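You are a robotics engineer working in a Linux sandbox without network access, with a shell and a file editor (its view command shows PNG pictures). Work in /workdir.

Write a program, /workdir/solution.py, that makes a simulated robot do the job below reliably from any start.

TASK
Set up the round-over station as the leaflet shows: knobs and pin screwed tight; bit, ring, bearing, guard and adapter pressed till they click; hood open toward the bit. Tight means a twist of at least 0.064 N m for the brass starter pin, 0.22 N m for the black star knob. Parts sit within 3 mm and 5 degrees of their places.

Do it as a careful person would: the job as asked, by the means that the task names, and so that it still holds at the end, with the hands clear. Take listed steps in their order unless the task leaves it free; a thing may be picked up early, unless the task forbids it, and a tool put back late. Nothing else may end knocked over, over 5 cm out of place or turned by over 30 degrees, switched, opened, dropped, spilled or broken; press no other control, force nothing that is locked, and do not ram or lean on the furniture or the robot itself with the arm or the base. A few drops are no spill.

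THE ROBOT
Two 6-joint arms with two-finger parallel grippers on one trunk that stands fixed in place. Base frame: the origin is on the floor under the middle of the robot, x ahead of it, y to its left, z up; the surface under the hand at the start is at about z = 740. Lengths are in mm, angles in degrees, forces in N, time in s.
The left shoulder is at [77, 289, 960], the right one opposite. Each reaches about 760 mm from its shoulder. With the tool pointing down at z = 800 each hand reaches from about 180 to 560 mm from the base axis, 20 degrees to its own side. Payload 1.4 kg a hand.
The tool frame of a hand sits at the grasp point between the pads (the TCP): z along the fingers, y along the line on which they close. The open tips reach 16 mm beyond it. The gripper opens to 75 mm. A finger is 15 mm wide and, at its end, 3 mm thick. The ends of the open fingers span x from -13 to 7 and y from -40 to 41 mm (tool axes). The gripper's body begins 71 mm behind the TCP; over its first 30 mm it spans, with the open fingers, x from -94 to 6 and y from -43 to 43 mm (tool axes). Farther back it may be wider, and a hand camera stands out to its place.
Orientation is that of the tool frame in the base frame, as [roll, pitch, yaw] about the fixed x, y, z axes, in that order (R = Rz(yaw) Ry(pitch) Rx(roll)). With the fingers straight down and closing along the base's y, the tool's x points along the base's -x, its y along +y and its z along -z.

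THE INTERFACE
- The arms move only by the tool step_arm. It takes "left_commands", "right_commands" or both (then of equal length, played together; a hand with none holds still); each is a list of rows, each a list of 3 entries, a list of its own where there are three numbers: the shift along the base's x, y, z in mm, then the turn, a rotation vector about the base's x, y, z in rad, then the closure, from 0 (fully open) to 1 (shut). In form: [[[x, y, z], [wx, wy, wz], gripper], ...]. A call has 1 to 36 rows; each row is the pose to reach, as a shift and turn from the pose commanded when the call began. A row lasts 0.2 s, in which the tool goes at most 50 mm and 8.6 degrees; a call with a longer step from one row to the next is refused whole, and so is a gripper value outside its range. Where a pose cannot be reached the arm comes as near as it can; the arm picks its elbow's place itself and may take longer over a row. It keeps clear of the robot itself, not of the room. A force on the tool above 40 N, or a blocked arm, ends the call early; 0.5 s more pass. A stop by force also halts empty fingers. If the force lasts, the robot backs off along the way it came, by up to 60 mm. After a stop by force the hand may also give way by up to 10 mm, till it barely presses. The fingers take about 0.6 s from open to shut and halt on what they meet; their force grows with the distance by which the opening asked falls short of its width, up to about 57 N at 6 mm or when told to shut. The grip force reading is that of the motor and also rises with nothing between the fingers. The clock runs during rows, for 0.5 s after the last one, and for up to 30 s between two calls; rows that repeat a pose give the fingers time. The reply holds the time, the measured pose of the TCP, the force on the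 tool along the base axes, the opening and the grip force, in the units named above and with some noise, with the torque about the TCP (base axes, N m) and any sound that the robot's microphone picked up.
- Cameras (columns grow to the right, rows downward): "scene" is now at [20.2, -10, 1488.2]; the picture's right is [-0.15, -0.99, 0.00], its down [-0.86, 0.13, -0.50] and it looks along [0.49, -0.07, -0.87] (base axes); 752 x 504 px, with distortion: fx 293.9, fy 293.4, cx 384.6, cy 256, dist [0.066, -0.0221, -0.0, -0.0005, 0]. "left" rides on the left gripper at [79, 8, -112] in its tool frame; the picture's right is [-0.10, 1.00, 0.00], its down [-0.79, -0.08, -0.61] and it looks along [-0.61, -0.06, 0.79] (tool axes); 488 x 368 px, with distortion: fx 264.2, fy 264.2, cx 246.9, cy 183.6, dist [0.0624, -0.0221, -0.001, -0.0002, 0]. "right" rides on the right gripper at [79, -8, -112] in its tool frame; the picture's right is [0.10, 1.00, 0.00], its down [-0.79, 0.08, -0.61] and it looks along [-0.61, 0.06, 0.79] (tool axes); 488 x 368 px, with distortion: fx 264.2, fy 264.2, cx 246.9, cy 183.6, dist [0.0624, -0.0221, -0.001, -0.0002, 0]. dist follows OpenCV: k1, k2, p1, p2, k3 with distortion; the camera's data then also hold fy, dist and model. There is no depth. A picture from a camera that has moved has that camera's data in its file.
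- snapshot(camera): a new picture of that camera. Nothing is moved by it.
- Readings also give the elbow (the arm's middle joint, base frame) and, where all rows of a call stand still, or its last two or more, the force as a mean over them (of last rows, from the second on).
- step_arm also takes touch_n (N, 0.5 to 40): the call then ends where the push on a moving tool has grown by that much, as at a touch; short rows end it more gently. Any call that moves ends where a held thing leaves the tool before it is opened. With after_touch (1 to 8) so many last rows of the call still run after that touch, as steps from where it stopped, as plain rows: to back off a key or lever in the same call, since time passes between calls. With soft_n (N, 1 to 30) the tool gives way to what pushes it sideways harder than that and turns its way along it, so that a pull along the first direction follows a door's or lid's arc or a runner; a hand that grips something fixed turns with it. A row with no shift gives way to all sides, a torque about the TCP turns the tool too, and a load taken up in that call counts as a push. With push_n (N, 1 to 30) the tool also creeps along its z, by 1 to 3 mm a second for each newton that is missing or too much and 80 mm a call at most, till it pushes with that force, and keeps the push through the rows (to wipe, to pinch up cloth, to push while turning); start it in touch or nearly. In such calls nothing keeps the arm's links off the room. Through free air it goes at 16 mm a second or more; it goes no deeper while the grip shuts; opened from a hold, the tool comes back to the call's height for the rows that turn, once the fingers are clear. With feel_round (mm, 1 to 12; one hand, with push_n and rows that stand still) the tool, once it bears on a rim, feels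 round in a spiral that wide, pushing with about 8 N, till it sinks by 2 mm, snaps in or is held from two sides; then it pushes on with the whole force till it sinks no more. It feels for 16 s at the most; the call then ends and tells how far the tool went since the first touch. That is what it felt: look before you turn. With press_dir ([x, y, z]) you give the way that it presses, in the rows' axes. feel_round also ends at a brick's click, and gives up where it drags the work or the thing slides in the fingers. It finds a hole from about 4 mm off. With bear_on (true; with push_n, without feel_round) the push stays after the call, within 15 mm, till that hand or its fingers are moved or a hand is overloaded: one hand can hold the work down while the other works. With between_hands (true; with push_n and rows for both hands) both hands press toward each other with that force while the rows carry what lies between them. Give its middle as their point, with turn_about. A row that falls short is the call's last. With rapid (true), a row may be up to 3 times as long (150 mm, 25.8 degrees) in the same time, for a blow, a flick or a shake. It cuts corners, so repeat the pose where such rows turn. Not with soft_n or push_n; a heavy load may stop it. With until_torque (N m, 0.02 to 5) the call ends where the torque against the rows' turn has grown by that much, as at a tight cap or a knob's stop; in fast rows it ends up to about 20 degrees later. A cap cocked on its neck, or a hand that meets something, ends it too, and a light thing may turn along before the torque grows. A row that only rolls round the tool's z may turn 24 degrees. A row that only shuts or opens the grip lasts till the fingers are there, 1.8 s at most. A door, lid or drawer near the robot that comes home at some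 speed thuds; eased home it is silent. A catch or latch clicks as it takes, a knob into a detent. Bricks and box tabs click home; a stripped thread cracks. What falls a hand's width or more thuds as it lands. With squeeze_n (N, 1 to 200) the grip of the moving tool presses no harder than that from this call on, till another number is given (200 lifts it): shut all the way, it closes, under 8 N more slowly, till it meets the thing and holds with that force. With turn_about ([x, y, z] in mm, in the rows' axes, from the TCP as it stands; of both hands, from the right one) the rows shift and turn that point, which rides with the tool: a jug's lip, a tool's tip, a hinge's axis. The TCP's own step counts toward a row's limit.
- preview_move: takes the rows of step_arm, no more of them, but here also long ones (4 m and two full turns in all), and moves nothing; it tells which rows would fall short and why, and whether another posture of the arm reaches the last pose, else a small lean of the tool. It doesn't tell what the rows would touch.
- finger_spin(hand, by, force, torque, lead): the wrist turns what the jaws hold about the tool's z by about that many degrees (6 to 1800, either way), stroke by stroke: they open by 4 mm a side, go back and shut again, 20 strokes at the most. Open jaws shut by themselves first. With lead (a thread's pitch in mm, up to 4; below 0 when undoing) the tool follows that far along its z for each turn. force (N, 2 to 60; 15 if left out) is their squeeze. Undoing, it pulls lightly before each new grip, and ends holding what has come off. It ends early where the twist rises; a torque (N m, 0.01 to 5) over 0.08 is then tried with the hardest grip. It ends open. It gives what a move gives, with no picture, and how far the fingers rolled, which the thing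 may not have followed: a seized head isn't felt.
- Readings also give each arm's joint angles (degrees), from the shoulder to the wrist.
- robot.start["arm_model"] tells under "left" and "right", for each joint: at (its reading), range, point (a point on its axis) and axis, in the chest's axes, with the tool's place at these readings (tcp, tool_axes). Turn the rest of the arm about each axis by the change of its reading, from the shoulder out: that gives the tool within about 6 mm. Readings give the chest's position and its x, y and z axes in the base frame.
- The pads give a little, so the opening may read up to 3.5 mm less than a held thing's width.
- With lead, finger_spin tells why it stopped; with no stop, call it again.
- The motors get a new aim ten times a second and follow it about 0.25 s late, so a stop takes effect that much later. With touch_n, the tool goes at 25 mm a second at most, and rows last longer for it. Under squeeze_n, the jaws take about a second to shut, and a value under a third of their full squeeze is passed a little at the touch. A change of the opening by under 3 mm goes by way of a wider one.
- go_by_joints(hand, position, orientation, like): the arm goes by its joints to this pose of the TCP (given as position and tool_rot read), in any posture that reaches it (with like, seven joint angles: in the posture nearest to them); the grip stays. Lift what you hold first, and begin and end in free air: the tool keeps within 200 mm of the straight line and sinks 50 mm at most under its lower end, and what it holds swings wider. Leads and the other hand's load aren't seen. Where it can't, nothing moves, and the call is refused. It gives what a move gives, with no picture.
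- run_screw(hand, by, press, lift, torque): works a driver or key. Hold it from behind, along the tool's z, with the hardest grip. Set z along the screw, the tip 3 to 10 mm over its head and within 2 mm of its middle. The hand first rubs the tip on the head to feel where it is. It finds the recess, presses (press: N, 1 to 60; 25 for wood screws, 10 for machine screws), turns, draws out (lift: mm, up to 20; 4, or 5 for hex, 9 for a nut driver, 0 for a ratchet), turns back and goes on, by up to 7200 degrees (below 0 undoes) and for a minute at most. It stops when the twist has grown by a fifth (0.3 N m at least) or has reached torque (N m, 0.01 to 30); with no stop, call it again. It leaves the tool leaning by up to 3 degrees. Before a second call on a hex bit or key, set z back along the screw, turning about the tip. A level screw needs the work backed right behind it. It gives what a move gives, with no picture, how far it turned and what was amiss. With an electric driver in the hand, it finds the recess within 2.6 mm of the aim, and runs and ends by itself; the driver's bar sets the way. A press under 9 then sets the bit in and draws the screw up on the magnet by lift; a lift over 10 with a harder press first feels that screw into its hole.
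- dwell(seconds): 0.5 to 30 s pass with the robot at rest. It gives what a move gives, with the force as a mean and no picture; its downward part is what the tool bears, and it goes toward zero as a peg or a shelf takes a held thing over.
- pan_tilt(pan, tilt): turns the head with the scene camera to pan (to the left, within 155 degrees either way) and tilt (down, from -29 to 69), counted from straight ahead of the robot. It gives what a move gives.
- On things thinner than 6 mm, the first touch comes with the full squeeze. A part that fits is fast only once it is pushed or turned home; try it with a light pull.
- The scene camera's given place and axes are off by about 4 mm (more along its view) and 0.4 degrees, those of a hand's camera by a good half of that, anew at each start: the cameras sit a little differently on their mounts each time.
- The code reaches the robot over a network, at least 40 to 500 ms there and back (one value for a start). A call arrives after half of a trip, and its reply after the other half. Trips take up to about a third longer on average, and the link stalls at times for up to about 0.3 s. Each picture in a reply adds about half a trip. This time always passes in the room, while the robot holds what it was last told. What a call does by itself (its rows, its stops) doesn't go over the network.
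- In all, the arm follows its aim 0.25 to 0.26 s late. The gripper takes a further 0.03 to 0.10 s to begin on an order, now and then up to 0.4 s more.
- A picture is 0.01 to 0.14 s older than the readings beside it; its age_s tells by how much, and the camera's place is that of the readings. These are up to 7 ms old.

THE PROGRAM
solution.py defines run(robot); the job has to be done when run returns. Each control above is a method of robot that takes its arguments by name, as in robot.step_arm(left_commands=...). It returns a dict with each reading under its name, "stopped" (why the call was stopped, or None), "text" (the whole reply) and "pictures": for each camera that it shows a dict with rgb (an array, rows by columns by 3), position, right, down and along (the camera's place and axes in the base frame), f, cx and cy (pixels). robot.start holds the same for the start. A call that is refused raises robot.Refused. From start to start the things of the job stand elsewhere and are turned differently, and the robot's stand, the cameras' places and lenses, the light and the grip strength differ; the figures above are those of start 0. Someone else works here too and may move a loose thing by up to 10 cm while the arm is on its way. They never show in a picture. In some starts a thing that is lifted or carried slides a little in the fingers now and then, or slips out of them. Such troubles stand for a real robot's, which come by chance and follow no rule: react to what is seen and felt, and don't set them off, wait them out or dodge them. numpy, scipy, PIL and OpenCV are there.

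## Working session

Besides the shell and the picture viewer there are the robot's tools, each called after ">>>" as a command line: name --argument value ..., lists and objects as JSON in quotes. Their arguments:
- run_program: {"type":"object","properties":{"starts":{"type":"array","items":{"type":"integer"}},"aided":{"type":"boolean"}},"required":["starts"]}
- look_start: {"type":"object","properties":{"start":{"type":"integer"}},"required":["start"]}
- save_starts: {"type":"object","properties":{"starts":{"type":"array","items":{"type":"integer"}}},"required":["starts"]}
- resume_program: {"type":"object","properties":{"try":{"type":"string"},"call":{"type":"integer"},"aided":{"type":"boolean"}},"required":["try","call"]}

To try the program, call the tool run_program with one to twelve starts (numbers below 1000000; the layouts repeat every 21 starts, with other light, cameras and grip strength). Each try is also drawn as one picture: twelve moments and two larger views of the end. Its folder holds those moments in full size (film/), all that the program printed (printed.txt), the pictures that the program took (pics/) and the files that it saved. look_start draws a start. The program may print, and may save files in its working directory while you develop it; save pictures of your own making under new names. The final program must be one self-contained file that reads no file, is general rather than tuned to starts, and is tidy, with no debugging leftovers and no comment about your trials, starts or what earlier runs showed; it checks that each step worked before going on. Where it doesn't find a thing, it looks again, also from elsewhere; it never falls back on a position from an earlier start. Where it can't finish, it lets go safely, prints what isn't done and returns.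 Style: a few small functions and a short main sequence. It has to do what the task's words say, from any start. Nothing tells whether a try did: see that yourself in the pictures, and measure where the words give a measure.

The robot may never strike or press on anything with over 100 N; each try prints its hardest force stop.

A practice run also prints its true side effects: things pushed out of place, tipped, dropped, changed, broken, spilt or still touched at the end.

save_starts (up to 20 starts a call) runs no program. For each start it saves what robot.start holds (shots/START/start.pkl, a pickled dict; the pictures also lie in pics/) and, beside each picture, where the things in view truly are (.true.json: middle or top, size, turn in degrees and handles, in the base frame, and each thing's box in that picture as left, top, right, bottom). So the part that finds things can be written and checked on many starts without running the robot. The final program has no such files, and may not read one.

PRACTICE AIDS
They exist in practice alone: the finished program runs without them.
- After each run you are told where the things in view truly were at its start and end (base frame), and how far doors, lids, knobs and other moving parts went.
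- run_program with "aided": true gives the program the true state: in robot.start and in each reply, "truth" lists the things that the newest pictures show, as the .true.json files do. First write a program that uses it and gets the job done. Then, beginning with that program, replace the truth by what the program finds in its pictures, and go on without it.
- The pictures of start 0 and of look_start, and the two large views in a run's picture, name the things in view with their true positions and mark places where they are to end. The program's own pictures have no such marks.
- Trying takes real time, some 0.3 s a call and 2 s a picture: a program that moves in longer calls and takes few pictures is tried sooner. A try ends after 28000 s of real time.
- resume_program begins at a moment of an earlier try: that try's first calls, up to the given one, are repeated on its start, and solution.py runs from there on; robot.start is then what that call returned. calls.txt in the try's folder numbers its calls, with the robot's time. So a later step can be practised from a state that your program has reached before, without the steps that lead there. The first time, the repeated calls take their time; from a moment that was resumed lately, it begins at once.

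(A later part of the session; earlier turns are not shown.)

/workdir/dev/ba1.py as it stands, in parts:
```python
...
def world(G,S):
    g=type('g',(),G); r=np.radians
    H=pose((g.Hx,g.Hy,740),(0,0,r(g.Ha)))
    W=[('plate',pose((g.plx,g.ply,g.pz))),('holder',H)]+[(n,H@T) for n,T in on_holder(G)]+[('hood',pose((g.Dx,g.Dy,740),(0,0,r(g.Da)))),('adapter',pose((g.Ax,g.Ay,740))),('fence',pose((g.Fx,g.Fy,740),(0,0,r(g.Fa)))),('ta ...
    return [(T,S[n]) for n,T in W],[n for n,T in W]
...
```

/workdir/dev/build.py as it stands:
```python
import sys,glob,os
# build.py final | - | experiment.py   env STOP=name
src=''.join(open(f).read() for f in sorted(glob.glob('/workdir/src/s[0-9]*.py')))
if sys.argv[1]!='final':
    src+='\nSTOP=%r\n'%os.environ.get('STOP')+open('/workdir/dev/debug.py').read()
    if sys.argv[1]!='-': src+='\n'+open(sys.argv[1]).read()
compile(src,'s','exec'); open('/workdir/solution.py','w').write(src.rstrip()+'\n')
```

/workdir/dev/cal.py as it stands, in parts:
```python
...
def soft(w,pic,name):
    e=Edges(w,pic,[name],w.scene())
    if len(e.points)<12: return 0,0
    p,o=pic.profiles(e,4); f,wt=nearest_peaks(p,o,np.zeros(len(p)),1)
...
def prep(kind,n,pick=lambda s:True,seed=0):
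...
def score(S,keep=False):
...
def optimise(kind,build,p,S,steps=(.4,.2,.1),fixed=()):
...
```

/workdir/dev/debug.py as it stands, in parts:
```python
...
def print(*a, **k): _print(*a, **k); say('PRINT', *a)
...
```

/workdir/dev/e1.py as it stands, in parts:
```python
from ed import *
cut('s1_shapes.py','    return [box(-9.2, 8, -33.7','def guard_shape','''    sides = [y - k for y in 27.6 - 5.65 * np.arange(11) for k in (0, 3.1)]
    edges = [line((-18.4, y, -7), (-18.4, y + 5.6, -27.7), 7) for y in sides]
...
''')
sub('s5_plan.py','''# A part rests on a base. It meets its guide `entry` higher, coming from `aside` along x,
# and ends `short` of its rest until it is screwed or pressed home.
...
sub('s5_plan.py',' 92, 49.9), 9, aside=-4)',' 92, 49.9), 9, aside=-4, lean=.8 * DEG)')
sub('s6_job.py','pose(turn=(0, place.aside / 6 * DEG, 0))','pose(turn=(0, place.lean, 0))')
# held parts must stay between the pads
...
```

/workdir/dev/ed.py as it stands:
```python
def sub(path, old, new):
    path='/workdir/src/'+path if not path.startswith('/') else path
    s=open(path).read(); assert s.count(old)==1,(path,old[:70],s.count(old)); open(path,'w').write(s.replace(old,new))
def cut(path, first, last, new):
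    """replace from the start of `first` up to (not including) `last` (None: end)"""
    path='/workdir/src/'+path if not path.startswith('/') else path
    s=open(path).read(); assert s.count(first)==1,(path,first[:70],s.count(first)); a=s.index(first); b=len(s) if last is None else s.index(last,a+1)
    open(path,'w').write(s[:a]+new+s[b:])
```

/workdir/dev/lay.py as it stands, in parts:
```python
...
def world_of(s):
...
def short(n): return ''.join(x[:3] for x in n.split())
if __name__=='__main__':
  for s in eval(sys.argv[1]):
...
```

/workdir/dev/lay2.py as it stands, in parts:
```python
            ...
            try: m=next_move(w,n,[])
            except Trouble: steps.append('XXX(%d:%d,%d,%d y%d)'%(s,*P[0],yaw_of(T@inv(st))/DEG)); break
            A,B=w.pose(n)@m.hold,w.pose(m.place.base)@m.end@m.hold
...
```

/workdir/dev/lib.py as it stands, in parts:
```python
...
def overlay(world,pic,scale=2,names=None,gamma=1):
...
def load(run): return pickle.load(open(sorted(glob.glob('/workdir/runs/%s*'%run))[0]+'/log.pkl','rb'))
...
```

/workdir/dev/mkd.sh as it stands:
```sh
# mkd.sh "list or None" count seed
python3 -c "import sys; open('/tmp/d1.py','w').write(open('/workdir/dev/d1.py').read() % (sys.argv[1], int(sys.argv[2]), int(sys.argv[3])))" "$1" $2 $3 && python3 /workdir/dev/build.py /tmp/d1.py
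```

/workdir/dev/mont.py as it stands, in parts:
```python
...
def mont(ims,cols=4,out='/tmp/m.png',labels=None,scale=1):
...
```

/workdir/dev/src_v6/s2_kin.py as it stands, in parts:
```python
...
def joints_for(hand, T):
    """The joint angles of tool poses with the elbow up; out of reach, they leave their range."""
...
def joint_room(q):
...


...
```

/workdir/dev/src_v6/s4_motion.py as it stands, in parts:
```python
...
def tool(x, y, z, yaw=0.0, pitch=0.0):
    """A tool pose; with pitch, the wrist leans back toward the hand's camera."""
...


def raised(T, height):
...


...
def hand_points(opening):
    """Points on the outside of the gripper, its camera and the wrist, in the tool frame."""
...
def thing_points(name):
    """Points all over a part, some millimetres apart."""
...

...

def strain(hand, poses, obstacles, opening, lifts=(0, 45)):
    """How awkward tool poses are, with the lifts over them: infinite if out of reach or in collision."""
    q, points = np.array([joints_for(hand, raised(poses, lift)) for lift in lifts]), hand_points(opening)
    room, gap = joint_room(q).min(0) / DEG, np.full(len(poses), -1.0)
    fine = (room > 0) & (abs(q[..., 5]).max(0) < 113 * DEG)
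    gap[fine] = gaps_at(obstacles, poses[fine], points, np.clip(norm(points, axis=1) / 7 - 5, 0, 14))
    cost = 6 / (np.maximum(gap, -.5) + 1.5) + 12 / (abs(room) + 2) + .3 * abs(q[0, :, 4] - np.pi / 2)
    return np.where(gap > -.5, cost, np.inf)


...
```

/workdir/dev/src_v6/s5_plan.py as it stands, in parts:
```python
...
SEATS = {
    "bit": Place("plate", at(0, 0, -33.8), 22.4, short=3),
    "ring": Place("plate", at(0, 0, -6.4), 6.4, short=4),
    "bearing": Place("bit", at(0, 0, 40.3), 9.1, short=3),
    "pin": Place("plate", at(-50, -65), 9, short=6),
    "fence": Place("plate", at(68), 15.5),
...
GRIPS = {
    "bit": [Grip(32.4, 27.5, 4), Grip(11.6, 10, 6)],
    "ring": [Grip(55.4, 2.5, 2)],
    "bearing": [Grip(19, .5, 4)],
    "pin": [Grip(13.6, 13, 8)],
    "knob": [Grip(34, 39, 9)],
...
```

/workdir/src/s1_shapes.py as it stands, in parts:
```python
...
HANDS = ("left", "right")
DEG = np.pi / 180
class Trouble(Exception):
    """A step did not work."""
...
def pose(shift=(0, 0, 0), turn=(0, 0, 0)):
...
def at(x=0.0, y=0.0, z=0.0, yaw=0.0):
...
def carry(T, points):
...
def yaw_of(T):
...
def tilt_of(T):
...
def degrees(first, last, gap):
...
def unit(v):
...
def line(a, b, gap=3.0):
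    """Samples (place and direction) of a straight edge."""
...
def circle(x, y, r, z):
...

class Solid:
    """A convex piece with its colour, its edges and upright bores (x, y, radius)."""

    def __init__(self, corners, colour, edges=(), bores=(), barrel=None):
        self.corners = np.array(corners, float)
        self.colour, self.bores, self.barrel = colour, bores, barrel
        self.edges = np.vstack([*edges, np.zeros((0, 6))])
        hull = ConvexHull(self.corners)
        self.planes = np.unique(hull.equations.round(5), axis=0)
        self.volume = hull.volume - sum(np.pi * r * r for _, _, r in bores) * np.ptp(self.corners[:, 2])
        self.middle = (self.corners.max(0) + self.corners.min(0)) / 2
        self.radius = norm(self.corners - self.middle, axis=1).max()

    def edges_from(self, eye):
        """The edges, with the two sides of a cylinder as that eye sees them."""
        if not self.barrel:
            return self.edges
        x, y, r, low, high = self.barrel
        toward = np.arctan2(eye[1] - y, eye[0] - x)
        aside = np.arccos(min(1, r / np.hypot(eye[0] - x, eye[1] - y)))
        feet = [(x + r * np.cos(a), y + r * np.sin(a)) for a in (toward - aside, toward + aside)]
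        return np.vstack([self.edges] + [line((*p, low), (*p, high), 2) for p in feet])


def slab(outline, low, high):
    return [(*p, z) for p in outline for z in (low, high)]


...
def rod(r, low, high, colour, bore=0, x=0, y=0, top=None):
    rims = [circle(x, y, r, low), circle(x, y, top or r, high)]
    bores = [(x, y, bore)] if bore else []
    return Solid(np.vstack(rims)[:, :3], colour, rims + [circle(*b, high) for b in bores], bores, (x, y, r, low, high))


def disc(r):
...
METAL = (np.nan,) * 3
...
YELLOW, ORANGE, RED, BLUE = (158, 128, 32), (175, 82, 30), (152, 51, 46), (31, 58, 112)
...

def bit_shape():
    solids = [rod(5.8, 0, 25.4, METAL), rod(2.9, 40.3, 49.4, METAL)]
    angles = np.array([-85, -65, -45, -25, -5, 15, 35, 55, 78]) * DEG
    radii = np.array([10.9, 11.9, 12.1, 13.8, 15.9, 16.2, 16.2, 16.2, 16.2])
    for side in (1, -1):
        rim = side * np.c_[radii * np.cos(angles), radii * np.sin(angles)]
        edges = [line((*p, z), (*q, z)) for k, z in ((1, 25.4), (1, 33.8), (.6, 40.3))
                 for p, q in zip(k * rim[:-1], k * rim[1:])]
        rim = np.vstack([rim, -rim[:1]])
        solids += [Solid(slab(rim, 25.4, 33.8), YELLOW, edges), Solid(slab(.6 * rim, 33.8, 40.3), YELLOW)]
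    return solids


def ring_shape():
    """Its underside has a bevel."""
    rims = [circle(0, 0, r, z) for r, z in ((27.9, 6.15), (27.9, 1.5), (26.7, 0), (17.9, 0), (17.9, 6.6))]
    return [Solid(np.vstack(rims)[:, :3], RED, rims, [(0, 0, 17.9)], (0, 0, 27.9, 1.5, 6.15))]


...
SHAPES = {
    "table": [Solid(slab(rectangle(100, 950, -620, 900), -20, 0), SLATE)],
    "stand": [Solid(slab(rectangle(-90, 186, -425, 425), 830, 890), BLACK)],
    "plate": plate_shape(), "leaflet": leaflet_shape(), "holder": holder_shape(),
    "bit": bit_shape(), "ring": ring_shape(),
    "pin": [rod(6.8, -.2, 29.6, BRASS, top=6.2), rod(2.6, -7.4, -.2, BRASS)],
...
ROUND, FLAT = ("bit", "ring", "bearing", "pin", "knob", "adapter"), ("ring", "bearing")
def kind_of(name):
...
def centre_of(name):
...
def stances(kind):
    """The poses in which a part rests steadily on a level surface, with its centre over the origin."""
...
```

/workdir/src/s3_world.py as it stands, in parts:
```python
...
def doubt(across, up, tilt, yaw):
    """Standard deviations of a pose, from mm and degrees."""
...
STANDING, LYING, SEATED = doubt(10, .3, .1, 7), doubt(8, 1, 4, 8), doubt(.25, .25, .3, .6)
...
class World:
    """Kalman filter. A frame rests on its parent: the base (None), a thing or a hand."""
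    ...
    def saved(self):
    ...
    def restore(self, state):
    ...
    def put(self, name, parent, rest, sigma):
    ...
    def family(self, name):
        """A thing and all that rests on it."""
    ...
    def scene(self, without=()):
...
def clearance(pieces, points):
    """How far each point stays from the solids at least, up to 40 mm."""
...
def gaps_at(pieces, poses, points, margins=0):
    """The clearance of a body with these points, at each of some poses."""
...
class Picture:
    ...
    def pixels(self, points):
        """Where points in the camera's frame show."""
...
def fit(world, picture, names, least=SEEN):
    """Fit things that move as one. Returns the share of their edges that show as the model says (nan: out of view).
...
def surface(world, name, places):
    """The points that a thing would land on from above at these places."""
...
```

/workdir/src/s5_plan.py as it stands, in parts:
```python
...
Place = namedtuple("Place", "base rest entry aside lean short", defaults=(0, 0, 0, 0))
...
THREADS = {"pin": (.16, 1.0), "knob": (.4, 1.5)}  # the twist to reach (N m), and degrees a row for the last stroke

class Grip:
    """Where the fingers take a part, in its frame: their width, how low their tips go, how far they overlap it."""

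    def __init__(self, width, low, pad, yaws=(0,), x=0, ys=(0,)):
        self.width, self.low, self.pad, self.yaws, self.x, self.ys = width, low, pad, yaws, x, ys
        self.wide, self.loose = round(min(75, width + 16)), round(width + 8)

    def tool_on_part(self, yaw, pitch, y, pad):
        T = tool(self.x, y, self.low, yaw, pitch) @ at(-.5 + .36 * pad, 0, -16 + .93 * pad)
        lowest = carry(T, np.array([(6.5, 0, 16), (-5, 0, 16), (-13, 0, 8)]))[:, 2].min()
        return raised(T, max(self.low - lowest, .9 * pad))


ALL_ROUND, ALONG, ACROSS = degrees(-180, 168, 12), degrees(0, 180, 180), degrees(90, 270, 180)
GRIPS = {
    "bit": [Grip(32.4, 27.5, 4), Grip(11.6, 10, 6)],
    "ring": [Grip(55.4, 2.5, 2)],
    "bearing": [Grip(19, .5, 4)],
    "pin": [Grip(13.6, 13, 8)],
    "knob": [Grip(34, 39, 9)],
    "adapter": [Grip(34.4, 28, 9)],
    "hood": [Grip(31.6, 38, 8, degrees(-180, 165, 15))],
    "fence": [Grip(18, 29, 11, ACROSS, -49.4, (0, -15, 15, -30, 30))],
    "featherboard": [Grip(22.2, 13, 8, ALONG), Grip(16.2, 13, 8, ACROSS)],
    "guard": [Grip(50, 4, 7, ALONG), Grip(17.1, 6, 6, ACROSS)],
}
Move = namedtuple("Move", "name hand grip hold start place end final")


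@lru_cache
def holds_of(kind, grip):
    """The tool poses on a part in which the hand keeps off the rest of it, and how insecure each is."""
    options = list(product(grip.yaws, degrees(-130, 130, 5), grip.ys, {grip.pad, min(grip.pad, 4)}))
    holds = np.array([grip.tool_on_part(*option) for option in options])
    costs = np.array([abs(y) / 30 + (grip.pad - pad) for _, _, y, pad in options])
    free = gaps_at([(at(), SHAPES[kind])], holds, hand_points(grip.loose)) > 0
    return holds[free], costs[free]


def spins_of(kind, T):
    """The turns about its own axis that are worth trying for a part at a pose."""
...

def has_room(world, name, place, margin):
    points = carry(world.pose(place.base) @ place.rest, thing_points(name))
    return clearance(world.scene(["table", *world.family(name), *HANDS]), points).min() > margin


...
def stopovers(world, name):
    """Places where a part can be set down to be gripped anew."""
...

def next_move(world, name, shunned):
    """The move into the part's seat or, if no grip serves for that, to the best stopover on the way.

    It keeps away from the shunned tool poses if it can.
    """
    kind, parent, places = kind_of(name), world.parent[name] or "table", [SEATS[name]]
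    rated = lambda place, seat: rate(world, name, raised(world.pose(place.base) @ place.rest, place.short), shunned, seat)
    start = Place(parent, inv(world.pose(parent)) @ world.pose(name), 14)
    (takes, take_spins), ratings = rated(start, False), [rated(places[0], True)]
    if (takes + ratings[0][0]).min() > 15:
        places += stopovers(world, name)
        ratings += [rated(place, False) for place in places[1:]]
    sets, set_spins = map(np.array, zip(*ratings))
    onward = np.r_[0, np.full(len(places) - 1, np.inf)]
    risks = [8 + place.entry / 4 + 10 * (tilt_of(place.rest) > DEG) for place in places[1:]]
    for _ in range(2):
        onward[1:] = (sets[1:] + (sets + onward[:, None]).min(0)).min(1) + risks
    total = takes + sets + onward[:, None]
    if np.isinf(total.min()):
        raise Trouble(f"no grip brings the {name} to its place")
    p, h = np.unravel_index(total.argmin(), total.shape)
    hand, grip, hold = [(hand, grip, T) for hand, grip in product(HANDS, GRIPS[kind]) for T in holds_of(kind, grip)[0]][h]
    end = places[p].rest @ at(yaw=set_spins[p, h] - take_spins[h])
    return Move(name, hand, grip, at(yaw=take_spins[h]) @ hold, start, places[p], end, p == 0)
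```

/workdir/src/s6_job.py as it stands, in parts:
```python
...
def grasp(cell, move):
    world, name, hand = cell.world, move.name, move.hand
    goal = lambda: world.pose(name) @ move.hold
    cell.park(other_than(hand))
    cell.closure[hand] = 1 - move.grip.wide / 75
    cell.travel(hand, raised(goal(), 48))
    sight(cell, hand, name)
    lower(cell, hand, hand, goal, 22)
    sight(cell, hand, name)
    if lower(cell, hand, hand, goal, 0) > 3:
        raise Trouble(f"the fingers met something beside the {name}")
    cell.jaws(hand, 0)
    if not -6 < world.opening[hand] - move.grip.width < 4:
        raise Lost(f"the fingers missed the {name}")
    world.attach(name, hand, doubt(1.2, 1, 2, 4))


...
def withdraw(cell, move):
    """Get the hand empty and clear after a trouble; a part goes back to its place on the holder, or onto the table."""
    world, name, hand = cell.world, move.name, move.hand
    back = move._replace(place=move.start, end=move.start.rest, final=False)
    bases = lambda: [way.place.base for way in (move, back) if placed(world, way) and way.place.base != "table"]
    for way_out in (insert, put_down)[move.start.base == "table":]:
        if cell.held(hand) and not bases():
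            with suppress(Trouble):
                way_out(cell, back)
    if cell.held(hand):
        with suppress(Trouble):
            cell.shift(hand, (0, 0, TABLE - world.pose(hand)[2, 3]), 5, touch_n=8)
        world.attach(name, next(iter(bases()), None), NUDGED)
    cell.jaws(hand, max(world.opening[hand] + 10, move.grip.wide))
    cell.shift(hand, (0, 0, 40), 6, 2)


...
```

View /tmp/m.png

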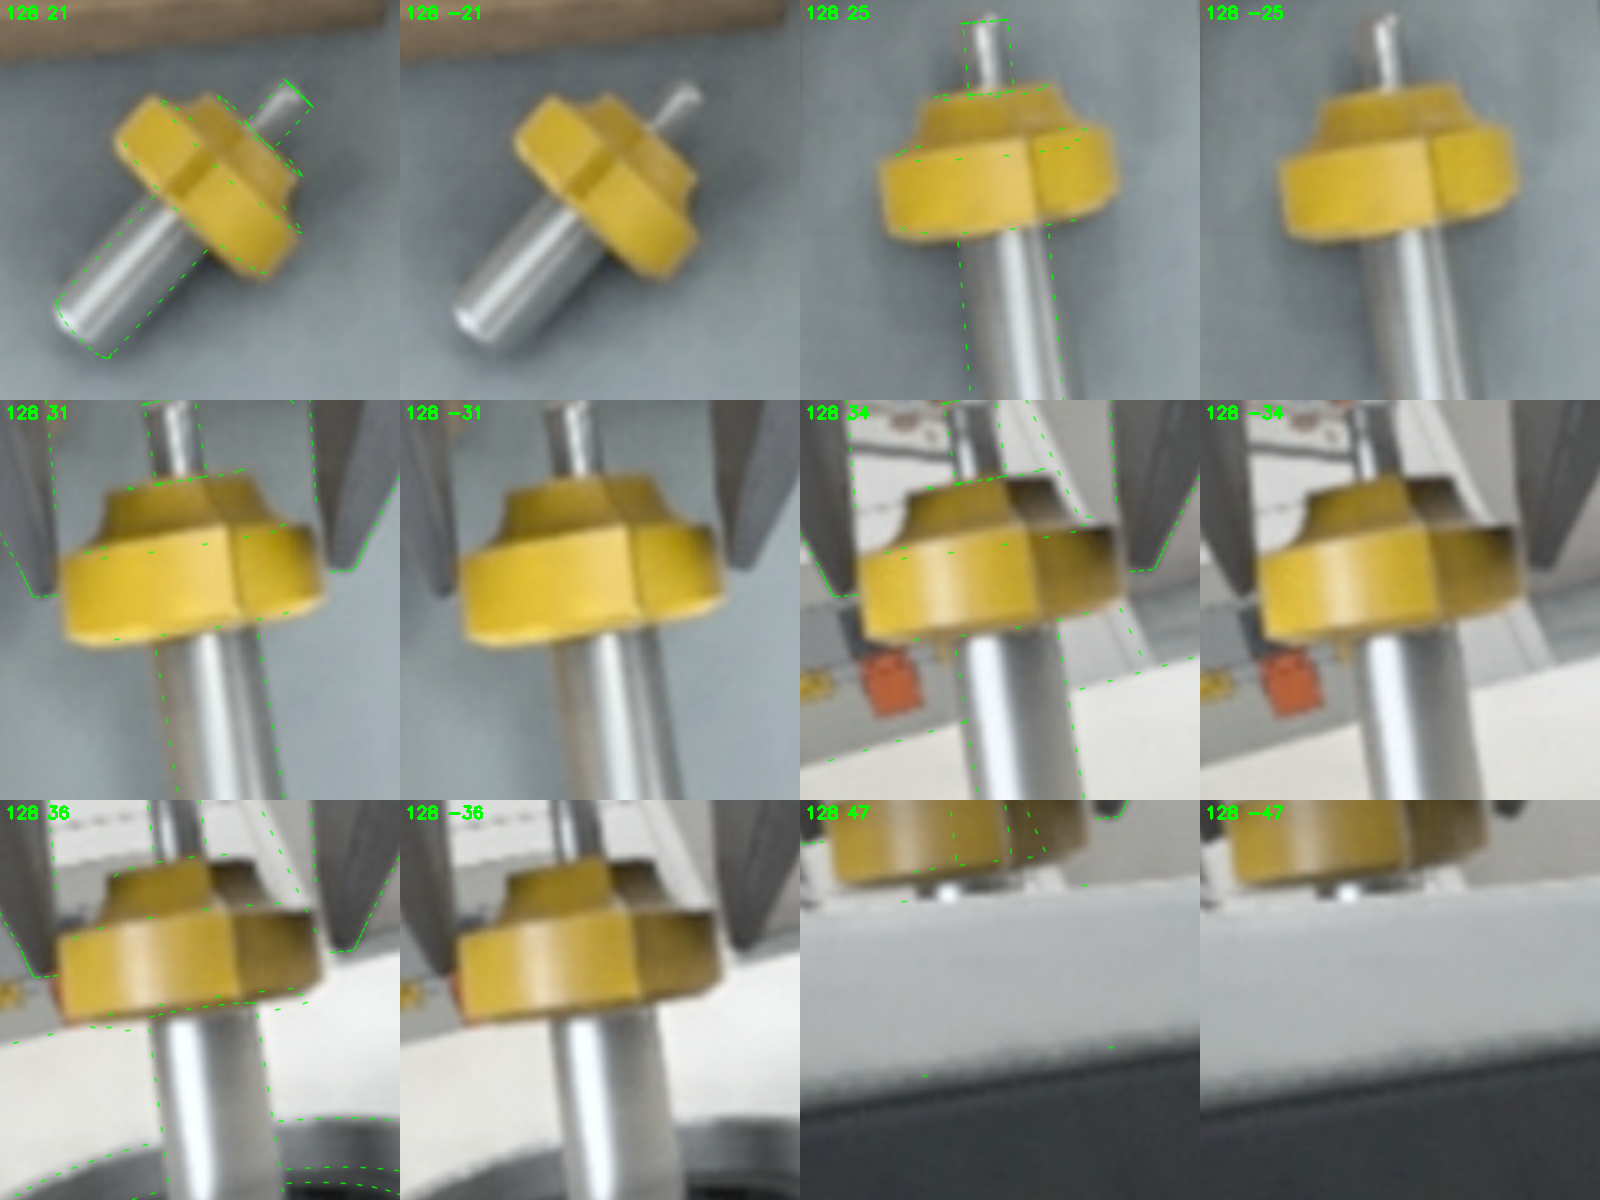

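```bash
cd /workdir/dev; cat > e3.py <<'E'
from ed import *
cut('s1_shapes.py','class Solid:','def slab(','''class Solid:
    """A convex piece with its colour, its edges, upright bores (x, y, radius) and a rounded side (outline, low, high)."""

    def __init__(self, corners, colour, edges=(), bores=(), barrel=None):
        self.corners = np.array(corners, float)
        self.colour, self.bores, self.barrel = colour, bores, barrel
        self.edges = np.vstack([*edges, np.zeros((0, 6))])
        hull = ConvexHull(self.corners)
        self.planes = np.unique(hull.equations.round(5), axis=0)
        self.volume = hull.volume - sum(np.pi * r * r for _, _, r in bores) * np.ptp(self.corners[:, 2])
        self.middle = (self.corners.max(0) + self.corners.min(0)) / 2
        self.radius = norm(self.corners - self.middle, axis=1).max()

    def edges_from(self, eye):
        """The edges, with the two flanks of a rounded side as that eye sees them."""
        if not self.barrel:
            return self.edges
        outline, low, high = self.barrel
        bearings = np.angle((outline - eye[:2]) @ (1, 1j) / ((self.middle - eye)[:2] @ (1, 1j)))
        flanks = outline[[bearings.argmin(), bearings.argmax()]]
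        return np.vstack([self.edges] + [line((*p, low), (*p, high), 2) for p in flanks])


''')
sub('s1_shapes.py','''    bores = [(x, y, bore)] if bore else []
    return Solid(np.vstack(rims)[:, :3], colour, rims + [circle(*b, high) for b in bores], bores, (x, y, r, low, high))''','''    bores, barrel = [(x, y, bore)] if bore else [], (rims[0][:, :2], low, high)
    return Solid(np.vstack(rims)[:, :3], colour, rims + [circle(*b, high) for b in bores], bores, barrel)''')
sub('s1_shapes.py','(0, 0, 27.9, 1.5, 6.15))','(disc(27.9), 1.5, 6.15))')
E
python3 e3.py; cat > bitset.py <<'E'
from lib import *
S=[]
for run in sorted(glob.glob('/workdir/runs/0[12]*')):
    try: L=pickle.load(open(run+'/log.pkl','rb'))
    except Exception: continue
    for l in L:
        if 'shares' in l and l['shares'].get('bit',0)>.55 and 'spin' in l['world']:
            w=World(); vars(w).update(l['world']); pic_frame=l['kw']['camera']+' camera'
            try: T=w.pose('bit')
            except Exception: continue
            d=unit(T[:3,3]-w.pose(pic_frame)[:3,3]); ang=np.degrees(np.arccos(-d@T[:3,2]))
            if ang>62: S.append(dict(run=run[14:],name='bit',held=w.parent['bit'] in HANDS,ang=ang,tilt=0,l=l))
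print(len(S),[(s['run'],s['l']['n'],int(s['ang'])) for s in S])
pickle.dump(S,open('/tmp/set_sidebit.pkl','wb'))
E
python3 bitset.py | cut -c1-1500
```

```text
Traceback (most recent call last):
  File "/workdir/dev/bitset.py", line 7, in <module>
    if 'shares' in l and l['shares'].get('bit',0)>.55 and 'spin' in l['world']:
                         ^^^^^^^^^^^^^^^^^^^^^^^^^^^^
TypeError: '>' not supported between instances of 'NoneType' and 'float'
```

```bash
cd /workdir/dev; sed -i "s/l\['shares'\].get('bit',0)>.55/(l['shares'].get('bit') or 0)>.55/; s/0\[12\]\*/02*/" bitset.py; python3 bitset.py | cut -c1-1800
```

```text
74 [('020_start1', 28, 124), ('020_start1', 30, 123), ('020_start1', 35, 120), ('020_start1', 38, 124), ('020_start1', 42, 124), ('020_start1', 46, 124), ('020_start12', 32, 121), ('020_start12', 35, 130), ('020_start12', 42, 141), ('020_start12', 44, 142), ('020_start12', 47, 148), ('020_start12', 57, 164), ('020_start12', 59, 164), ('020_start12', 61, 164), ('020_start12', 64, 164), ('020_start12', 66, 164), ('020_start12', 69, 164), ('020_start12', 70, 164), ('020_start12', 72, 164), ('020_start12', 74, 164), ('020_start12', 76, 164), ('020_start12', 78, 164), ('020_start12', 81, 164), ('020_start12', 82, 164), ('020_start12', 84, 164), ('020_start12', 85, 164), ('020_start12', 87, 164), ('020_start12', 88, 164), ('020_start12', 91, 164), ('020_start12', 93, 164), ('020_start12', 95, 164), ('020_start12', 96, 164), ('020_start12', 98, 164), ('020_start12', 99, 164), ('020_start12', 138, 72), ('020_start12', 140, 70), ('020_start12', 146, 73), ('020_start12', 149, 73), ('020_start12', 154, 77), ('020_start12', 184, 115), ('020_start12', 187, 118), ('020_start12', 192, 120), ('020_start12', 194, 122), ('020_start12', 197, 123), ('020_start12',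 202, 123), ('020_start2', 72, 66), ('020_start2', 81, 66), ('020_start2', 120, 66), ('020_start2', 123, 74), ('020_start7', 23, 69), ('020_start7', 25, 69), ('020_start7', 30, 70), ('020_start7', 32, 69), ('020_start7', 34, 70), ('020_start7', 39, 70), ('023_start123', 22, 76), ('023_start123', 24, 69), ('023_start123', 29, 62), ('023_start123', 32, 62), ('023_start123', 34, 62), ('023_start123', 46, 62), ('023_start123', 48, 62), ('023_start123', 55, 62), ('023_start123', 59, 62), ('023_start123', 69, 62), ('023_start123', 75, 63), ('025_start128', 23, 72), ('025_start128', 25, 73), ('025_start128', 31, 74), ('025_start128', 34,
```

```bash
cd /workdir/dev; cat > c_bit.py <<'E'
from cal import *
A=prep('sidebit',16,lambda s:s['run'] in ('020_start7','023_start123','025_start128') and s['l']['n'] not in (36,47,52,62)); B=prep('bit',16,lambda s:s['tilt'] is not None and s['tilt']<5)
S=A+B
for s in S:
    w=World(); best=[]
    for spin in degrees(0,170,10):
        w.restore(s['state']); w.respin('bit',spin,doubt(2,2,4,5) if s in A else doubt(.5,.5,1,5)); best.append((spin,w.saved()))
    s['spins']=best
def bit(rs=5.8,z0=25.4,z1=33.8,z2=40.3,z3=49.4,rt=2.9,k=.6,R=16.2,r0=10.9,r1=11.9,r2=12.1,r3=13.8,r4=15.9,a0=-85,a1=78,flank=1,flute=1):
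    solids=[rod(rs,0,z0,METAL),rod(rt,z2,z3,METAL)]
    angles=np.array([a0,-65,-45,-25,-5,15,35,55,a1])*DEG; radii=np.array([r0,r1,r2,r3,r4,R,R,R,R])
    for side in (1,-1):
        rim=side*np.c_[radii*np.cos(angles),radii*np.sin(angles)]
        edges=[line((*p,z),(*q,z)) for kk,z in ((1,z0),(1,z1),(k,z2)) for p,q in zip(kk*rim[:-1],kk*rim[1:])]
        if flute: edges+=[line((*rim[-1],z0),(*rim[-1],z1),2)]
        rim=np.vstack([rim,-rim[:1]])
        solids+=[Solid(slab(rim,z0,z1),YELLOW,edges,barrel=(rim,z0,z1) if flank else None),Solid(slab(k*rim,z1,z2),YELLOW)]
    return solids
def respin():
    for s in S:
        out=[]
        for spin,st in s['spins']:
            w=World(); w.restore(st); fit(w,s['pic'],['bit'],0); out.append((soft(w,s['pic'],'bit')[0],spin))
        s['state']=dict(s['spins'])[max(out)[1]]
if __name__=='__main__':
    SHAPES['bit']=bit(); respin()
    for kw in (dict(flank=0,flute=0),dict(flute=0),dict()): SHAPES['bit']=bit(**kw); print(kw,score(A).mean(0).round(3).tolist(),score(B).mean(0).round(3).tolist(),flush=True)
    p=optimise('bit',bit,dict(rs=5.8,z0=25.4,z1=33.8,z2=40.3,z3=49.4,rt=2.9,k=.6,R=16.2,r0=10.9,r1=11.9,r2=12.1,r3=13.8,r4=15.9),S,(.4,.2),('k',))
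    ims=[]
    for s in S[:8]+S[16:24]:
        w=World(); w.restore(s['state']); pic=s['pic']; fit(w,pic,['bit'],0); c=carry(inv(w.pose(pic.frame))@w.pose('bit'),centre_of('bit')); sc=200/(30*264/norm(c))
        ims.append(cv2.getRectSubPix(overlay(w,pic,sc,['bit'],gamma=.75),(400,400),tuple(map(float,(pic.pixels(c)+.5)*sc)))[::-1,::-1].copy())
    mont(ims,4,labels=list(range(len(ims))))
E
sed -i 's/ if s in A else/ if any(s is a for a in A) else/' c_bit.py; nohup python3 c_bit.py > /tmp/c_bit.txt 2>&1 &
cat > lay3.py <<'E'
# lay3.py names trials seed: share of dropped poses with a plan
from lay import *
def dropped(n,st,rng):
    s=int(rng.choice([0,1,2,12,5,8])); w=world_of(s)
    for m,seat in SEATS.items():
        if m==n: break
        w.put(m,seat.base,seat.rest,SEATED)
    a,b=w.pose(n)[:2,3],(w.pose(SEATS[n].base)@SEATS[n].rest)[:2,3]
    for _ in range(100):
        p=a+(b-a)*rng.uniform()+rng.normal(size=2)*35; P=surface(w,n,[p]); T=at(*P[0],rng.uniform(-3.14,3.14))@st
        if P[0,2]<785 and clearance(w.scene([n,*HANDS]),carry(T,thing_points(n))).min()>-.5: break
    w.put(n,None,T,LYING); return w,'%d:%d,%d,%d y%d'%(s,*P[0],yaw_of(T@inv(st))/DEG)
if __name__=='__main__':
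 for n in sys.argv[1].split(','):
  n=n.replace('_',' ')
  for i,st in enumerate(stances(kind_of(n))):
    if len(sys.argv)>4 and i not in eval(sys.argv[4]): continue
    out=[]; t=time.time(); rng=np.random.default_rng(int(sys.argv[3]))
    for trial in range(int(sys.argv[2])):
        w,label=dropped(n,st,rng); steps=''
        for k in range(5):
            try: m=next_move(w,n,[])
            except Trouble: steps+='X(%s)'%label; break
            A,B=w.pose(n)@m.hold,w.pose(m.place.base)@m.end@m.hold
            steps+='%d'%GRIPS[kind_of(n)].index(m.grip)+('%+d'%(-np.arcsin(B[2,0])/DEG) if m.final else m.place.base[0].upper())
            w.put(n,m.place.base,m.end,SEATED)
            if m.final: break
        out.append(steps)
    print(n,i,np.round(st[2,:3],1).tolist(),' '.join(out),'%.0fs'%((time.time()-t)/int(sys.argv[2])),flush=True)
E
time python3 lay3.py bit,pin 16 0
```

```text
bit 0 [0.8, -0.5, 0.4] 0-29 0+35 0+35 0-35 X(2:419,163,757 y156) X(8:337,207,757 y-58) 0T0+34 X(0:296,175,739 y153) 0T0+35 0-29 X(8:366,193,757 y168) 0+35 0-29 0T0+10 0T0+9 0+39 2s
bit 1 [-0.4, 0.7, -0.6] X(8:473,27,779 y15) 0T0-29 1T0T0+35 0T0-29 0T0T0+35 1T0+55 0T0+35 X(0:336,221,757 y28) 0T0-29 1T0T0+35 X(2:519,-59,779 y0) 1T0T0-29 0T0+55 0T0-29 X(2:404,124,739 y152) 0T0-29 4s
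bit 2 [-0.0, 0.0, 1.0] 0+14 0+15 0+14 0+14 0+9 0+0 0+14 0+29 0+14 0+34 0+20 0+14 0+14 0+14 0+19 0+14 1s
pin 0 [-1.0, -0.1, -0.0] 0T0+54 0+49 X(12:463,197,739 y-135) 0T0+54 0T0+54 X(8:333,106,739 y9) 0T0+54 0P0+10 X(5:306,207,739 y-17) 0T0P0+9 0T0+54 0-50 0-50 X(2:423,129,739 y10) 0T0P0+10 X(5:398,150,757 y168) 5s
pin 1 [-0.0, 0.0, -1.0] X(8:352,126,757 y112) 0T0+54 X(12:463,197,739 y-135) 0T0P0+10 0T0+59 X(8:333,106,739 y9) X(2:417,77,739 y-51) 0T0P0+10 X(5:436,7,779 y-149) 0T0+59 X(0:371,144,739 y106) X(0:328,149,739 y-108) 0T0T0+59 0T0T0+60 0T0P0+10 0T0T0+55 8s
real	5m16.336s
user	7m51.708s
sys	0m3.695s
```

```bash
cd /workdir/dev; cat /tmp/c_bit.txt; cat > t6.py <<'E'
from lay3 import *
for n,i in (('bit',0),('bit',1),('pin',0),('pin',1)):
    st=stances(n)[i]; rng=np.random.default_rng(0)
    for trial in range(16):
        w,label=dropped(n,st,rng); T=w.pose(n)
        if (n,i,trial) not in [('bit',0,k) for k in (4,5,7,10)]+[('bit',1,k) for k in (0,7,10,14)]+[('pin',0,k) for k in (2,5,8,13,15)]+[('pin',1,k) for k in (0,2,5,6,8,10,11)]: continue
        obstacles=w.scene([n,*HANDS]); out=[]
        for grip in GRIPS[n]:
            holds,_=holds_of(n,grip)
            for rolls in ((0,),(-20,-10,0,10,20)):
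                spins=np.array([s+r*DEG for s in spins_of(n,T) for r in rolls]) if i==0 or n=='bit' else spins_of(n,T)
                tools=(np.array([T@at(yaw=s) for s in spins])@holds[:,None]).reshape(-1,4,4)
                tools=tools[(tools[:,2,2]<-.45)&(abs(tools[:,2,1])<.45)]
                ok=[tools[joint_room(np.array([joints_for(h,raised(tools,l)) for l in (0,45)])).min(0)>0] for h in HANDS]; tools=np.concatenate(ok)
                g=lambda o,m: '%.0f'%gaps_at(obstacles,tools,hand_points(o),m*np.clip(norm(hand_points(o),axis=1)/7-5,0,14)).max() if len(tools) else '-'
                out.append('%d: %s %s %s'%(len(tools),g(grip.wide,1),g(grip.wide,0),g(grip.loose,0)))
        print(n,i,label,' | '.join(out),flush=True)
E
python3 t6.py
```

```text
{'flank': 0, 'flute': 0} [0.629, 0.77] [0.722, 0.841]
{'flute': 0} [0.621, 0.755] [0.703, 0.82]
{} [0.642, 0.779] [0.706, 0.823]
old [0.674, 0.801]
start 0.674
0.4 [0.701, 0.826] {'rs': 6.2, 'z0': 25.4, 'z1': 33.8, 'z2': 40.3, 'z3': 49.4, 'rt': 2.9, 'k': 0.6, 'R': 16.2, 'r0': 11.3, 'r1': 11.5, 'r2': 12.1, 'r3': 13.8, 'r4': 15.9}
0.2 [0.709, 0.833] {'rs': 6.4, 'z0': 25.4, 'z1': 33.6, 'z2': 40.3, 'z3': 49.2, 'rt': 2.9, 'k': 0.6, 'R': 16.2, 'r0': 11.3, 'r1': 11.5, 'r2': 12.1, 'r3': 13.8, 'r4': 15.9}
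bit 0 2:419,163,757 y156 17: -6 -6 -4 | 105: -4 -4 -1 | 9: -1 3 2 | 41: 1 3 2
bit 0 8:337,207,757 y-58 51: -2 -2 1 | 245: 1 1 2 | 9: -15 -6 -6 | 41: -3 -1 0
bit 0 0:296,175,739 y153 43: -1 -1 3 | 207: 4 4 4 | 3: -11 3 3 | 19: -5 3 3
bit 0 8:366,193,757 y168 18: -6 -3 -5 | 113: -5 -2 -3 | 9: -5 -2 -2 | 37: -0 1 1
bit 1 8:473,27,779 y15 0: - - - | 37: 7 7 7 | 0: - - - | 18: 20 20 20
bit 1 0:336,221,757 y28 7: -5 -2 -3 | 55: -1 2 2 | 9: -3 -3 1 | 54: -3 -3 1
bit 1 2:519,-59,779 y0 0: - - - | 48: 13 13 10 | 0: - - - | 18: 20 20 20
bit 1 2:404,124,739 y152 26: -1 -1 0 | 124: 1 1 2 | 9: 0 5 8 | 32: 4 10 13
pin 0 12:463,197,739 y-135 88: -2 0 0 | 408: -2 0 0
pin 0 8:333,106,739 y9 60: -3 -1 1 | 301: -2 -1 1
pin 0 5:306,207,739 y-17 32: -5 -0 -0 | 242: -3 -0 -0
pin 0 2:423,129,739 y10 34: -5 -5 -2 | 162: -4 -4 -2
pin 0 5:398,150,757 y168 70: 2 2 2 | 329: 2 2 2
pin 1 8:352,126,757 y112 258: -2 -2 1 | 258: -2 -2 1
pin 1 12:463,197,739 y-135 182: -17 -6 -6 | 182: -17 -6 -6
pin 1 8:333,106,739 y9 268: -17 -5 -5 | 268: -17 -5 -5
pin 1 2:417,77,739 y-51 242: -17 -5 -5 | 242: -17 -5 -5
pin 1 5:436,7,779 y-149 233: -1 6 6 | 233: -1 6 6
pin 1 0:371,144,739 y106 245: -17 -6 -5 | 245: -17 -6 -5
pin 1 0:328,149,739 y-108 253: -17 -5 -5 | 253: -17 -5 -5
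```

```bash
cd /workdir/dev; cat > e4.py <<'E'
from ed import *
cut('s1_shapes.py','def bit_shape','def ring_shape','''def bit_shape():
    solids = [rod(6.35, 0, 25.4, METAL), rod(2.9, 40.3, 49.2, METAL)]
    angles = np.array([-85, -65, -45, -25, -5, 15, 35, 55, 78]) * DEG
    radii = np.array([11.3, 11.5, 12.1, 13.8, 15.9, 16.2, 16.2, 16.2, 16.2])
    for side in (1, -1):
        rim = side * np.c_[radii * np.cos(angles), radii * np.sin(angles)]
        edges = [line((*p, z), (*q, z)) for k, z in ((1, 25.4), (1, 33.6), (.6, 40.3))
                 for p, q in zip(k * rim[:-1], k * rim[1:])] + [line((*rim[-1], 25.4), (*rim[-1], 33.6), 2)]
        rim = np.vstack([rim, -rim[:1]])
        solids += [Solid(slab(rim, 25.4, 33.6), YELLOW, edges, barrel=(rim, 25.4, 33.6)),
                   Solid(slab(.6 * rim, 33.6, 40.3), YELLOW)]
    return solids


''')
sub('s4_motion.py','''def strain(hand, poses, obstacles, opening, lifts=(0, 45)):''','''def strain(hand, poses, obstacles, opening, lifts=(0, 45), margin=14):''')
sub('s4_motion.py','/ 7 - 5, 0, 14))','/ 7 - 5, 0, margin))')
cut('s5_plan.py','class Grip:','def has_room','''class Grip:
    """Where the fingers take a part, in its frame: their width, how low their tips go, how far they overlap it.

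    A spare grip only serves to bring a fallen part into a better pose.
    """

    def __init__(self, width, low, pad, yaws=(0,), x=0, ys=(0,), spare=False):
        self.width, self.low, self.pad, self.yaws, self.x, self.ys, self.spare = width, low, pad, yaws, x, ys, spare
        self.wide, self.loose = round(min(75, width + 16)), round(width + 8)

    def tool_on_part(self, yaw, pitch, y, pad):
        T = tool(self.x, y, self.low, yaw, pitch) @ at(-.5 + .36 * pad, 0, -16 + .93 * pad)
        lowest = carry(T, np.array([(6.5, 0, 16), (-5, 0, 16), (-13, 0, 8)]))[:, 2].min()
        return raised(T, max(self.low - lowest, .9 * pad))


ALL_ROUND, ALONG, ACROSS = degrees(-180, 168, 12), degrees(0, 180, 180), degrees(90, 270, 180)
GRIPS = {
    "bit": [Grip(32.4, 27.5, 4), Grip(12.7, 10, 6, spare=True)],
    "ring": [Grip(55.4, 2.5, 2)],
    "bearing": [Grip(19, .5, 4)],
    "pin": [Grip(13.6, 13, 8), Grip(13.6, 2, 4, spare=True)],
    "knob": [Grip(34, 39, 9), Grip(17.4, 18, 8, spare=True)],
    "adapter": [Grip(34.4, 28, 9), Grip(39.2, 4, 8, spare=True)],
    "hood": [Grip(31.6, 38, 8, degrees(-180, 165, 15)), Grip(58.8, 16, 8, ALONG, spare=True),
             Grip(56, 27, 7, ACROSS, spare=True)],
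    "fence": [Grip(18, 29, 11, ACROSS, -49.4, (0, -15, 15, -30, 30))],
    "featherboard": [Grip(22.2, 13, 8, ALONG), Grip(16.2, 13, 8, ACROSS)],
    "guard": [Grip(50, 4, 7, ALONG), Grip(17.1, 6, 6, ACROSS)],
}
Move = namedtuple("Move", "name hand grip hold opening start place end final")


@lru_cache
def holds_of(kind, grip):
    """The tool poses on a part in which the hand keeps off the rest of it, and how insecure each is."""
    pitches = degrees(-180, 170, 10) if grip.spare else degrees(-130, 130, 5)
    options = list(product(grip.yaws, pitches, grip.ys, {grip.pad, min(grip.pad, 4)}))
    holds = np.array([grip.tool_on_part(*option) for option in options])
    costs = np.array([abs(y) / 30 + (grip.pad - pad) + 8 * grip.spare for _, _, y, pad in options])
    free = gaps_at([(at(), SHAPES[kind])], holds, hand_points(grip.loose)) > 0
    return holds[free], costs[free]


def spins_of(kind, T, tight):
    """The turns about its own axis that are worth trying for a part at a pose."""
    if kind not in ROUND:
        return np.zeros(1)
    if abs(T[2, 2]) > .85:
        return ALL_ROUND
    return np.arctan2(T[2, 1], T[2, 0]) + np.add.outer(ALONG, degrees(-24 * tight, 24 * tight, 12)).ravel()


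def rate(world, name, T, shunned, seat=False, tight=False):
    """For each hand, grip and hold: the cost of having the part at a pose, and the best turn for it there.

    In a tight spot the hand does without its margins, and the fingers open less.
    """
    kind, obstacles, costs = kind_of(name), world.scene([*world.family(name), *HANDS]), []
    spins = spins_of(kind, T, tight)
    for hand, grip in product(HANDS, GRIPS[kind]):
        holds, insecure = holds_of(kind, grip)
        tools = np.array([T @ at(yaw=spin) for spin in spins]) @ holds[:, None]
        pitch, roll = np.arcsin(np.clip(-tools[..., 2, 0], -1, 1)) / DEG, abs(tools[..., 2, 1])
        cost = insecure[:, None] / 2 + abs(pitch - 8) / 24 + np.maximum(abs(pitch) - 35, 0) / 5 + 4 * roll + 14 * tight
        cost += sum(4 * (norm((tools - other) * (1, 1, 1, .004), axis=(-2, -1)) < .35) for other in shunned)
        fine = (tools[..., 2, 2] < -.45) & (roll < .45 + .2 * tight) & (not (seat and grip.spare))
        if tilt_of(T) > 80 * DEG:
            fine[fine] = gaps_at([(T, SHAPES[kind])], raised(tools[fine], 20), hand_points(grip.loose)) > 0
        cost[~fine] = np.inf
        if fine.any():
            opening = grip.loose if seat or tight else grip.wide
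            cost[fine] += strain(hand, tools[fine], obstacles, opening, margin=0 if tight else 14)
        costs.append(cost)
    costs = np.vstack(costs)
    short_strokes = 25 / np.maximum(np.isfinite(costs).sum(1) - 3, .1) * (seat and kind in THREADS)
    return costs.min(1) + short_strokes, spins[costs.argmin(1)]


''')
cut('s5_plan.py','def next_move',None,'''def next_move(world, name, shunned):
    """The move into the part's seat or, if no grip serves for that, to the best stopover on the way.

    It keeps away from the shunned tool poses if it can.
    """
    kind, parent, places = kind_of(name), world.parent[name] or "table", [SEATS[name]]
    rated = lambda place, *how: rate(world, name, raised(world.pose(place.base) @ place.rest, place.short), shunned, *how)
    start = Place(parent, inv(world.pose(parent)) @ world.pose(name), 14)
    takes, take_spins = map(np.array, zip(rated(start), rated(start, False, True)))
    ratings = [rated(places[0], True)]
    if (takes + ratings[0][0]).min() > 15:
        places += stopovers(world, name)
        ratings += [rated(place) for place in places[1:]]
    sets, set_spins = map(np.array, zip(*ratings))
    onward = np.r_[0, np.full(len(places) - 1, np.inf)]
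    risks = [8 + place.entry / 4 + 10 * (tilt_of(place.rest) > DEG) for place in places[1:]]
    for _ in range(3):
        onward[1:] = (sets[1:] + (sets + onward[:, None]).min(0)).min(1) + risks
    total = takes[:, None] + sets + onward[:, None]
    if np.isinf(total.min()):
        raise Trouble(f"no grip brings the {name} to its place")
    tight, p, h = np.unravel_index(total.argmin(), total.shape)
    hand, grip, hold = [(hand, grip, T) for hand, grip in product(HANDS, GRIPS[kind]) for T in holds_of(kind, grip)[0]][h]
    spin, opening = take_spins[tight, h], grip.loose if tight else grip.wide
    end = places[p].rest @ at(yaw=set_spins[p, h] - spin)
    return Move(name, hand, grip, at(yaw=spin) @ hold, opening, start, places[p], end, p == 0)
''')
sub('s6_job.py','cell.closure[hand] = 1 - move.grip.wide / 75','cell.closure[hand] = 1 - move.opening / 75')
sub('s6_job.py','max(world.opening[hand] + 10, move.grip.wide))','max(world.opening[hand] + 10, move.opening) if held else move.opening)')
sub('s6_job.py','''    world, name, hand = cell.world, move.name, move.hand
    back = move._replace''','''    world, name, hand, held = cell.world, move.name, move.hand, cell.closure[move.hand] == 1
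    back = move._replace''')
E
python3 e4.py; grep -n "closure\[" ../src/*.py; (python3 lay3.py bit,pin 16 0 > /tmp/l1.txt 2>&1 &) ; timeout 500 python3 lay3.py left_knob,adapter 10 0; cat /tmp/l1.txt
```

```text
../src/s4_motion.py:135:            rows = [[step[:3].tolist(), step[3:].tolist(), self.closure[hand]] for step in steps]
../src/s4_motion.py:153:        self.closure[hand] = float(np.clip(1 - opening / 75, 0, 1))
../src/s4_motion.py:177:        points = np.vstack([hand_points(round(max(world.opening[hand], 75 * (1 - self.closure[hand]))))[::2]]
../src/s6_job.py:75:    cell.closure[hand] = 0
../src/s6_job.py:216:    cell.closure[hand] = 1 - move.opening / 75
../src/s6_job.py:340:    world, name, hand, held = cell.world, move.name, move.hand, cell.closure[move.hand] == 1
left knob 0 [-0.8, -0.6, 0.1] 0T0+44 0+44 0+39 1T0+30 1T0+44 0T0+25 0T0+44 0T0+44 0T0+19 0T0+45 13s
left knob 1 [-0.0, 0.0, -1.0] 1T0T0+50 1T0+45 1T0+45 X(12:543,225,757 y-41) 1T0+45 0T0T0+45 1T0+45 1T0+45 0T0+45 0T0T0+44 19s
left knob 2 [0.0, 0.0, 1.0] 0+19 0+30 0+20 0+29 0+35 0+19 0+29 0+35 0+19 0+19 2s
adapter 0 [0.0, 0.0, 1.0] 0+19 0+35 0+25 0+20 0+19 0+25 0+9 0+25 0+19 0+25 3s
adapter 1 [-1.0, 0.1, 0.0] 0T0+55 0T0+55 1T0-50 0T0+54 0-49 0T0-55 0T0+55 0-45 0T0-50 0-49 11s
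bit 0 [0.9, 0.2, 0.4] 0+35 0+50 0+35 0-29 0-24 X(8:337,207,757 y-58) 0T0+35 0+55 0T0+10 0+39 0-29 0-29 0T0-29 0+50 0+55 0-29 4s
bit 1 [0.5, -0.6, -0.6] 0T0-35 0T0-29 0T0+35 0T0-29 0T0+35 0T0-29 0T0T0+35 1T0+35 0T0+35 0T0+35 0T0-30 0T0-29 0T0-30 0T0+35 0T0-29 0T0-29 5s
bit 2 [-0.0, 0.0, 1.0] 0+14 0+15 0+14 0+14 0+29 0+10 0+15 0+14 0+14 0+34 0+20 0+14 0+14 0+14 0+19 0+10 1s
pin 0 [-1.0, -0.1, -0.0] 0T0+54 0+49 0T0+54 0T0+54 0T0+54 1T0+54 0T0+54 0P0+10 1T0+54 0T0P0+9 0+54 0-50 0-50 1T0+54 0-50 0+54 12s
```

```bash
cd /workdir/dev; cat > e5.py <<'E'
from ed import *
sub('s6_job.py','max(world.opening[hand] + 10, move.opening) if held else move.opening)','max(world.opening[hand] + 7, move.opening))')
sub('s6_job.py','''    world, name, hand, held = cell.world, move.name, move.hand, cell.closure[move.hand] == 1
''','''    world, name, hand = cell.world, move.name, move.hand
''')
E
python3 e5.py; sleep 100; cat /tmp/l1.txt | tail -1; pkill -f lay3.py; time python3 lay.py "[0,1,12]"
```

```text
pin 0 [-1.0, -0.1, -0.0] 0T0+54 0+49 0T0+54 0T0+54 0T0+54 1T0+54 0T0+54 0P0+10 1T0+54 0T0P0+9 0+54 0-50 0-50 1T0+54 0-50 0+54 12s
0 bit l p15 -89>-36 | rin l p20 -5>-36 | bea l p15 -65>-48 | pin l p20 55>-48 | fen r p10 4>-11 via table 370,-342 t0 | fen r p-15 -11>-90 | lefkno l p20 1>-12 | rigkno r p35 61>24 | hoo r p15 27>15 | ada r p25 27>36 | rigfea l p40 -83>-90 | leffea l p10 -83>-90 | gua l p20 7>0 31s
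1 bit r p30 56>24 | rin l p30 -16>-48 | bea r p15 80>36 | pin r p20 56>12 | fen r p5 -6>-90 | lefkno r p35 62>24 | rigkno r p20 50>-0 | hoo r p10 84>90 | ada r p15 8>24 | rigfea r p50 -4>0 | leffea l p25 -4>0 | gua r p35 -4>0 27s
12 bit l p15 -15>-36 | rin l p20 -3>-36 | bea l p15 -3>-36 | pin l p20 21>-48 | fen r p10 -5>-35 via table 400,-246 t0 | fen l p45 -35>-90 | lefkno l p30 3>-12 | rigkno l p10 -9>-84 via table 270,-0 t0 | rigkno r p35 96>24 | hoo r p35 17>15 | ada r p35 17>36 | rigfea l p40 -3>0 | leffea l p25 -3>0 | gua l p25 -3>0 37s
real	1m36.074s
user	1m20.829s
sys	0m2.355s
```

```bash
cd /workdir/dev; bash mkd.sh "None" 2 11; (nohup nice -n 19 python3 lay3.py guard,right_featherboard,fence,bearing,ring,hood 5 0 > /tmp/l2.txt 2>&1 &)
```

```text
(no output)
```

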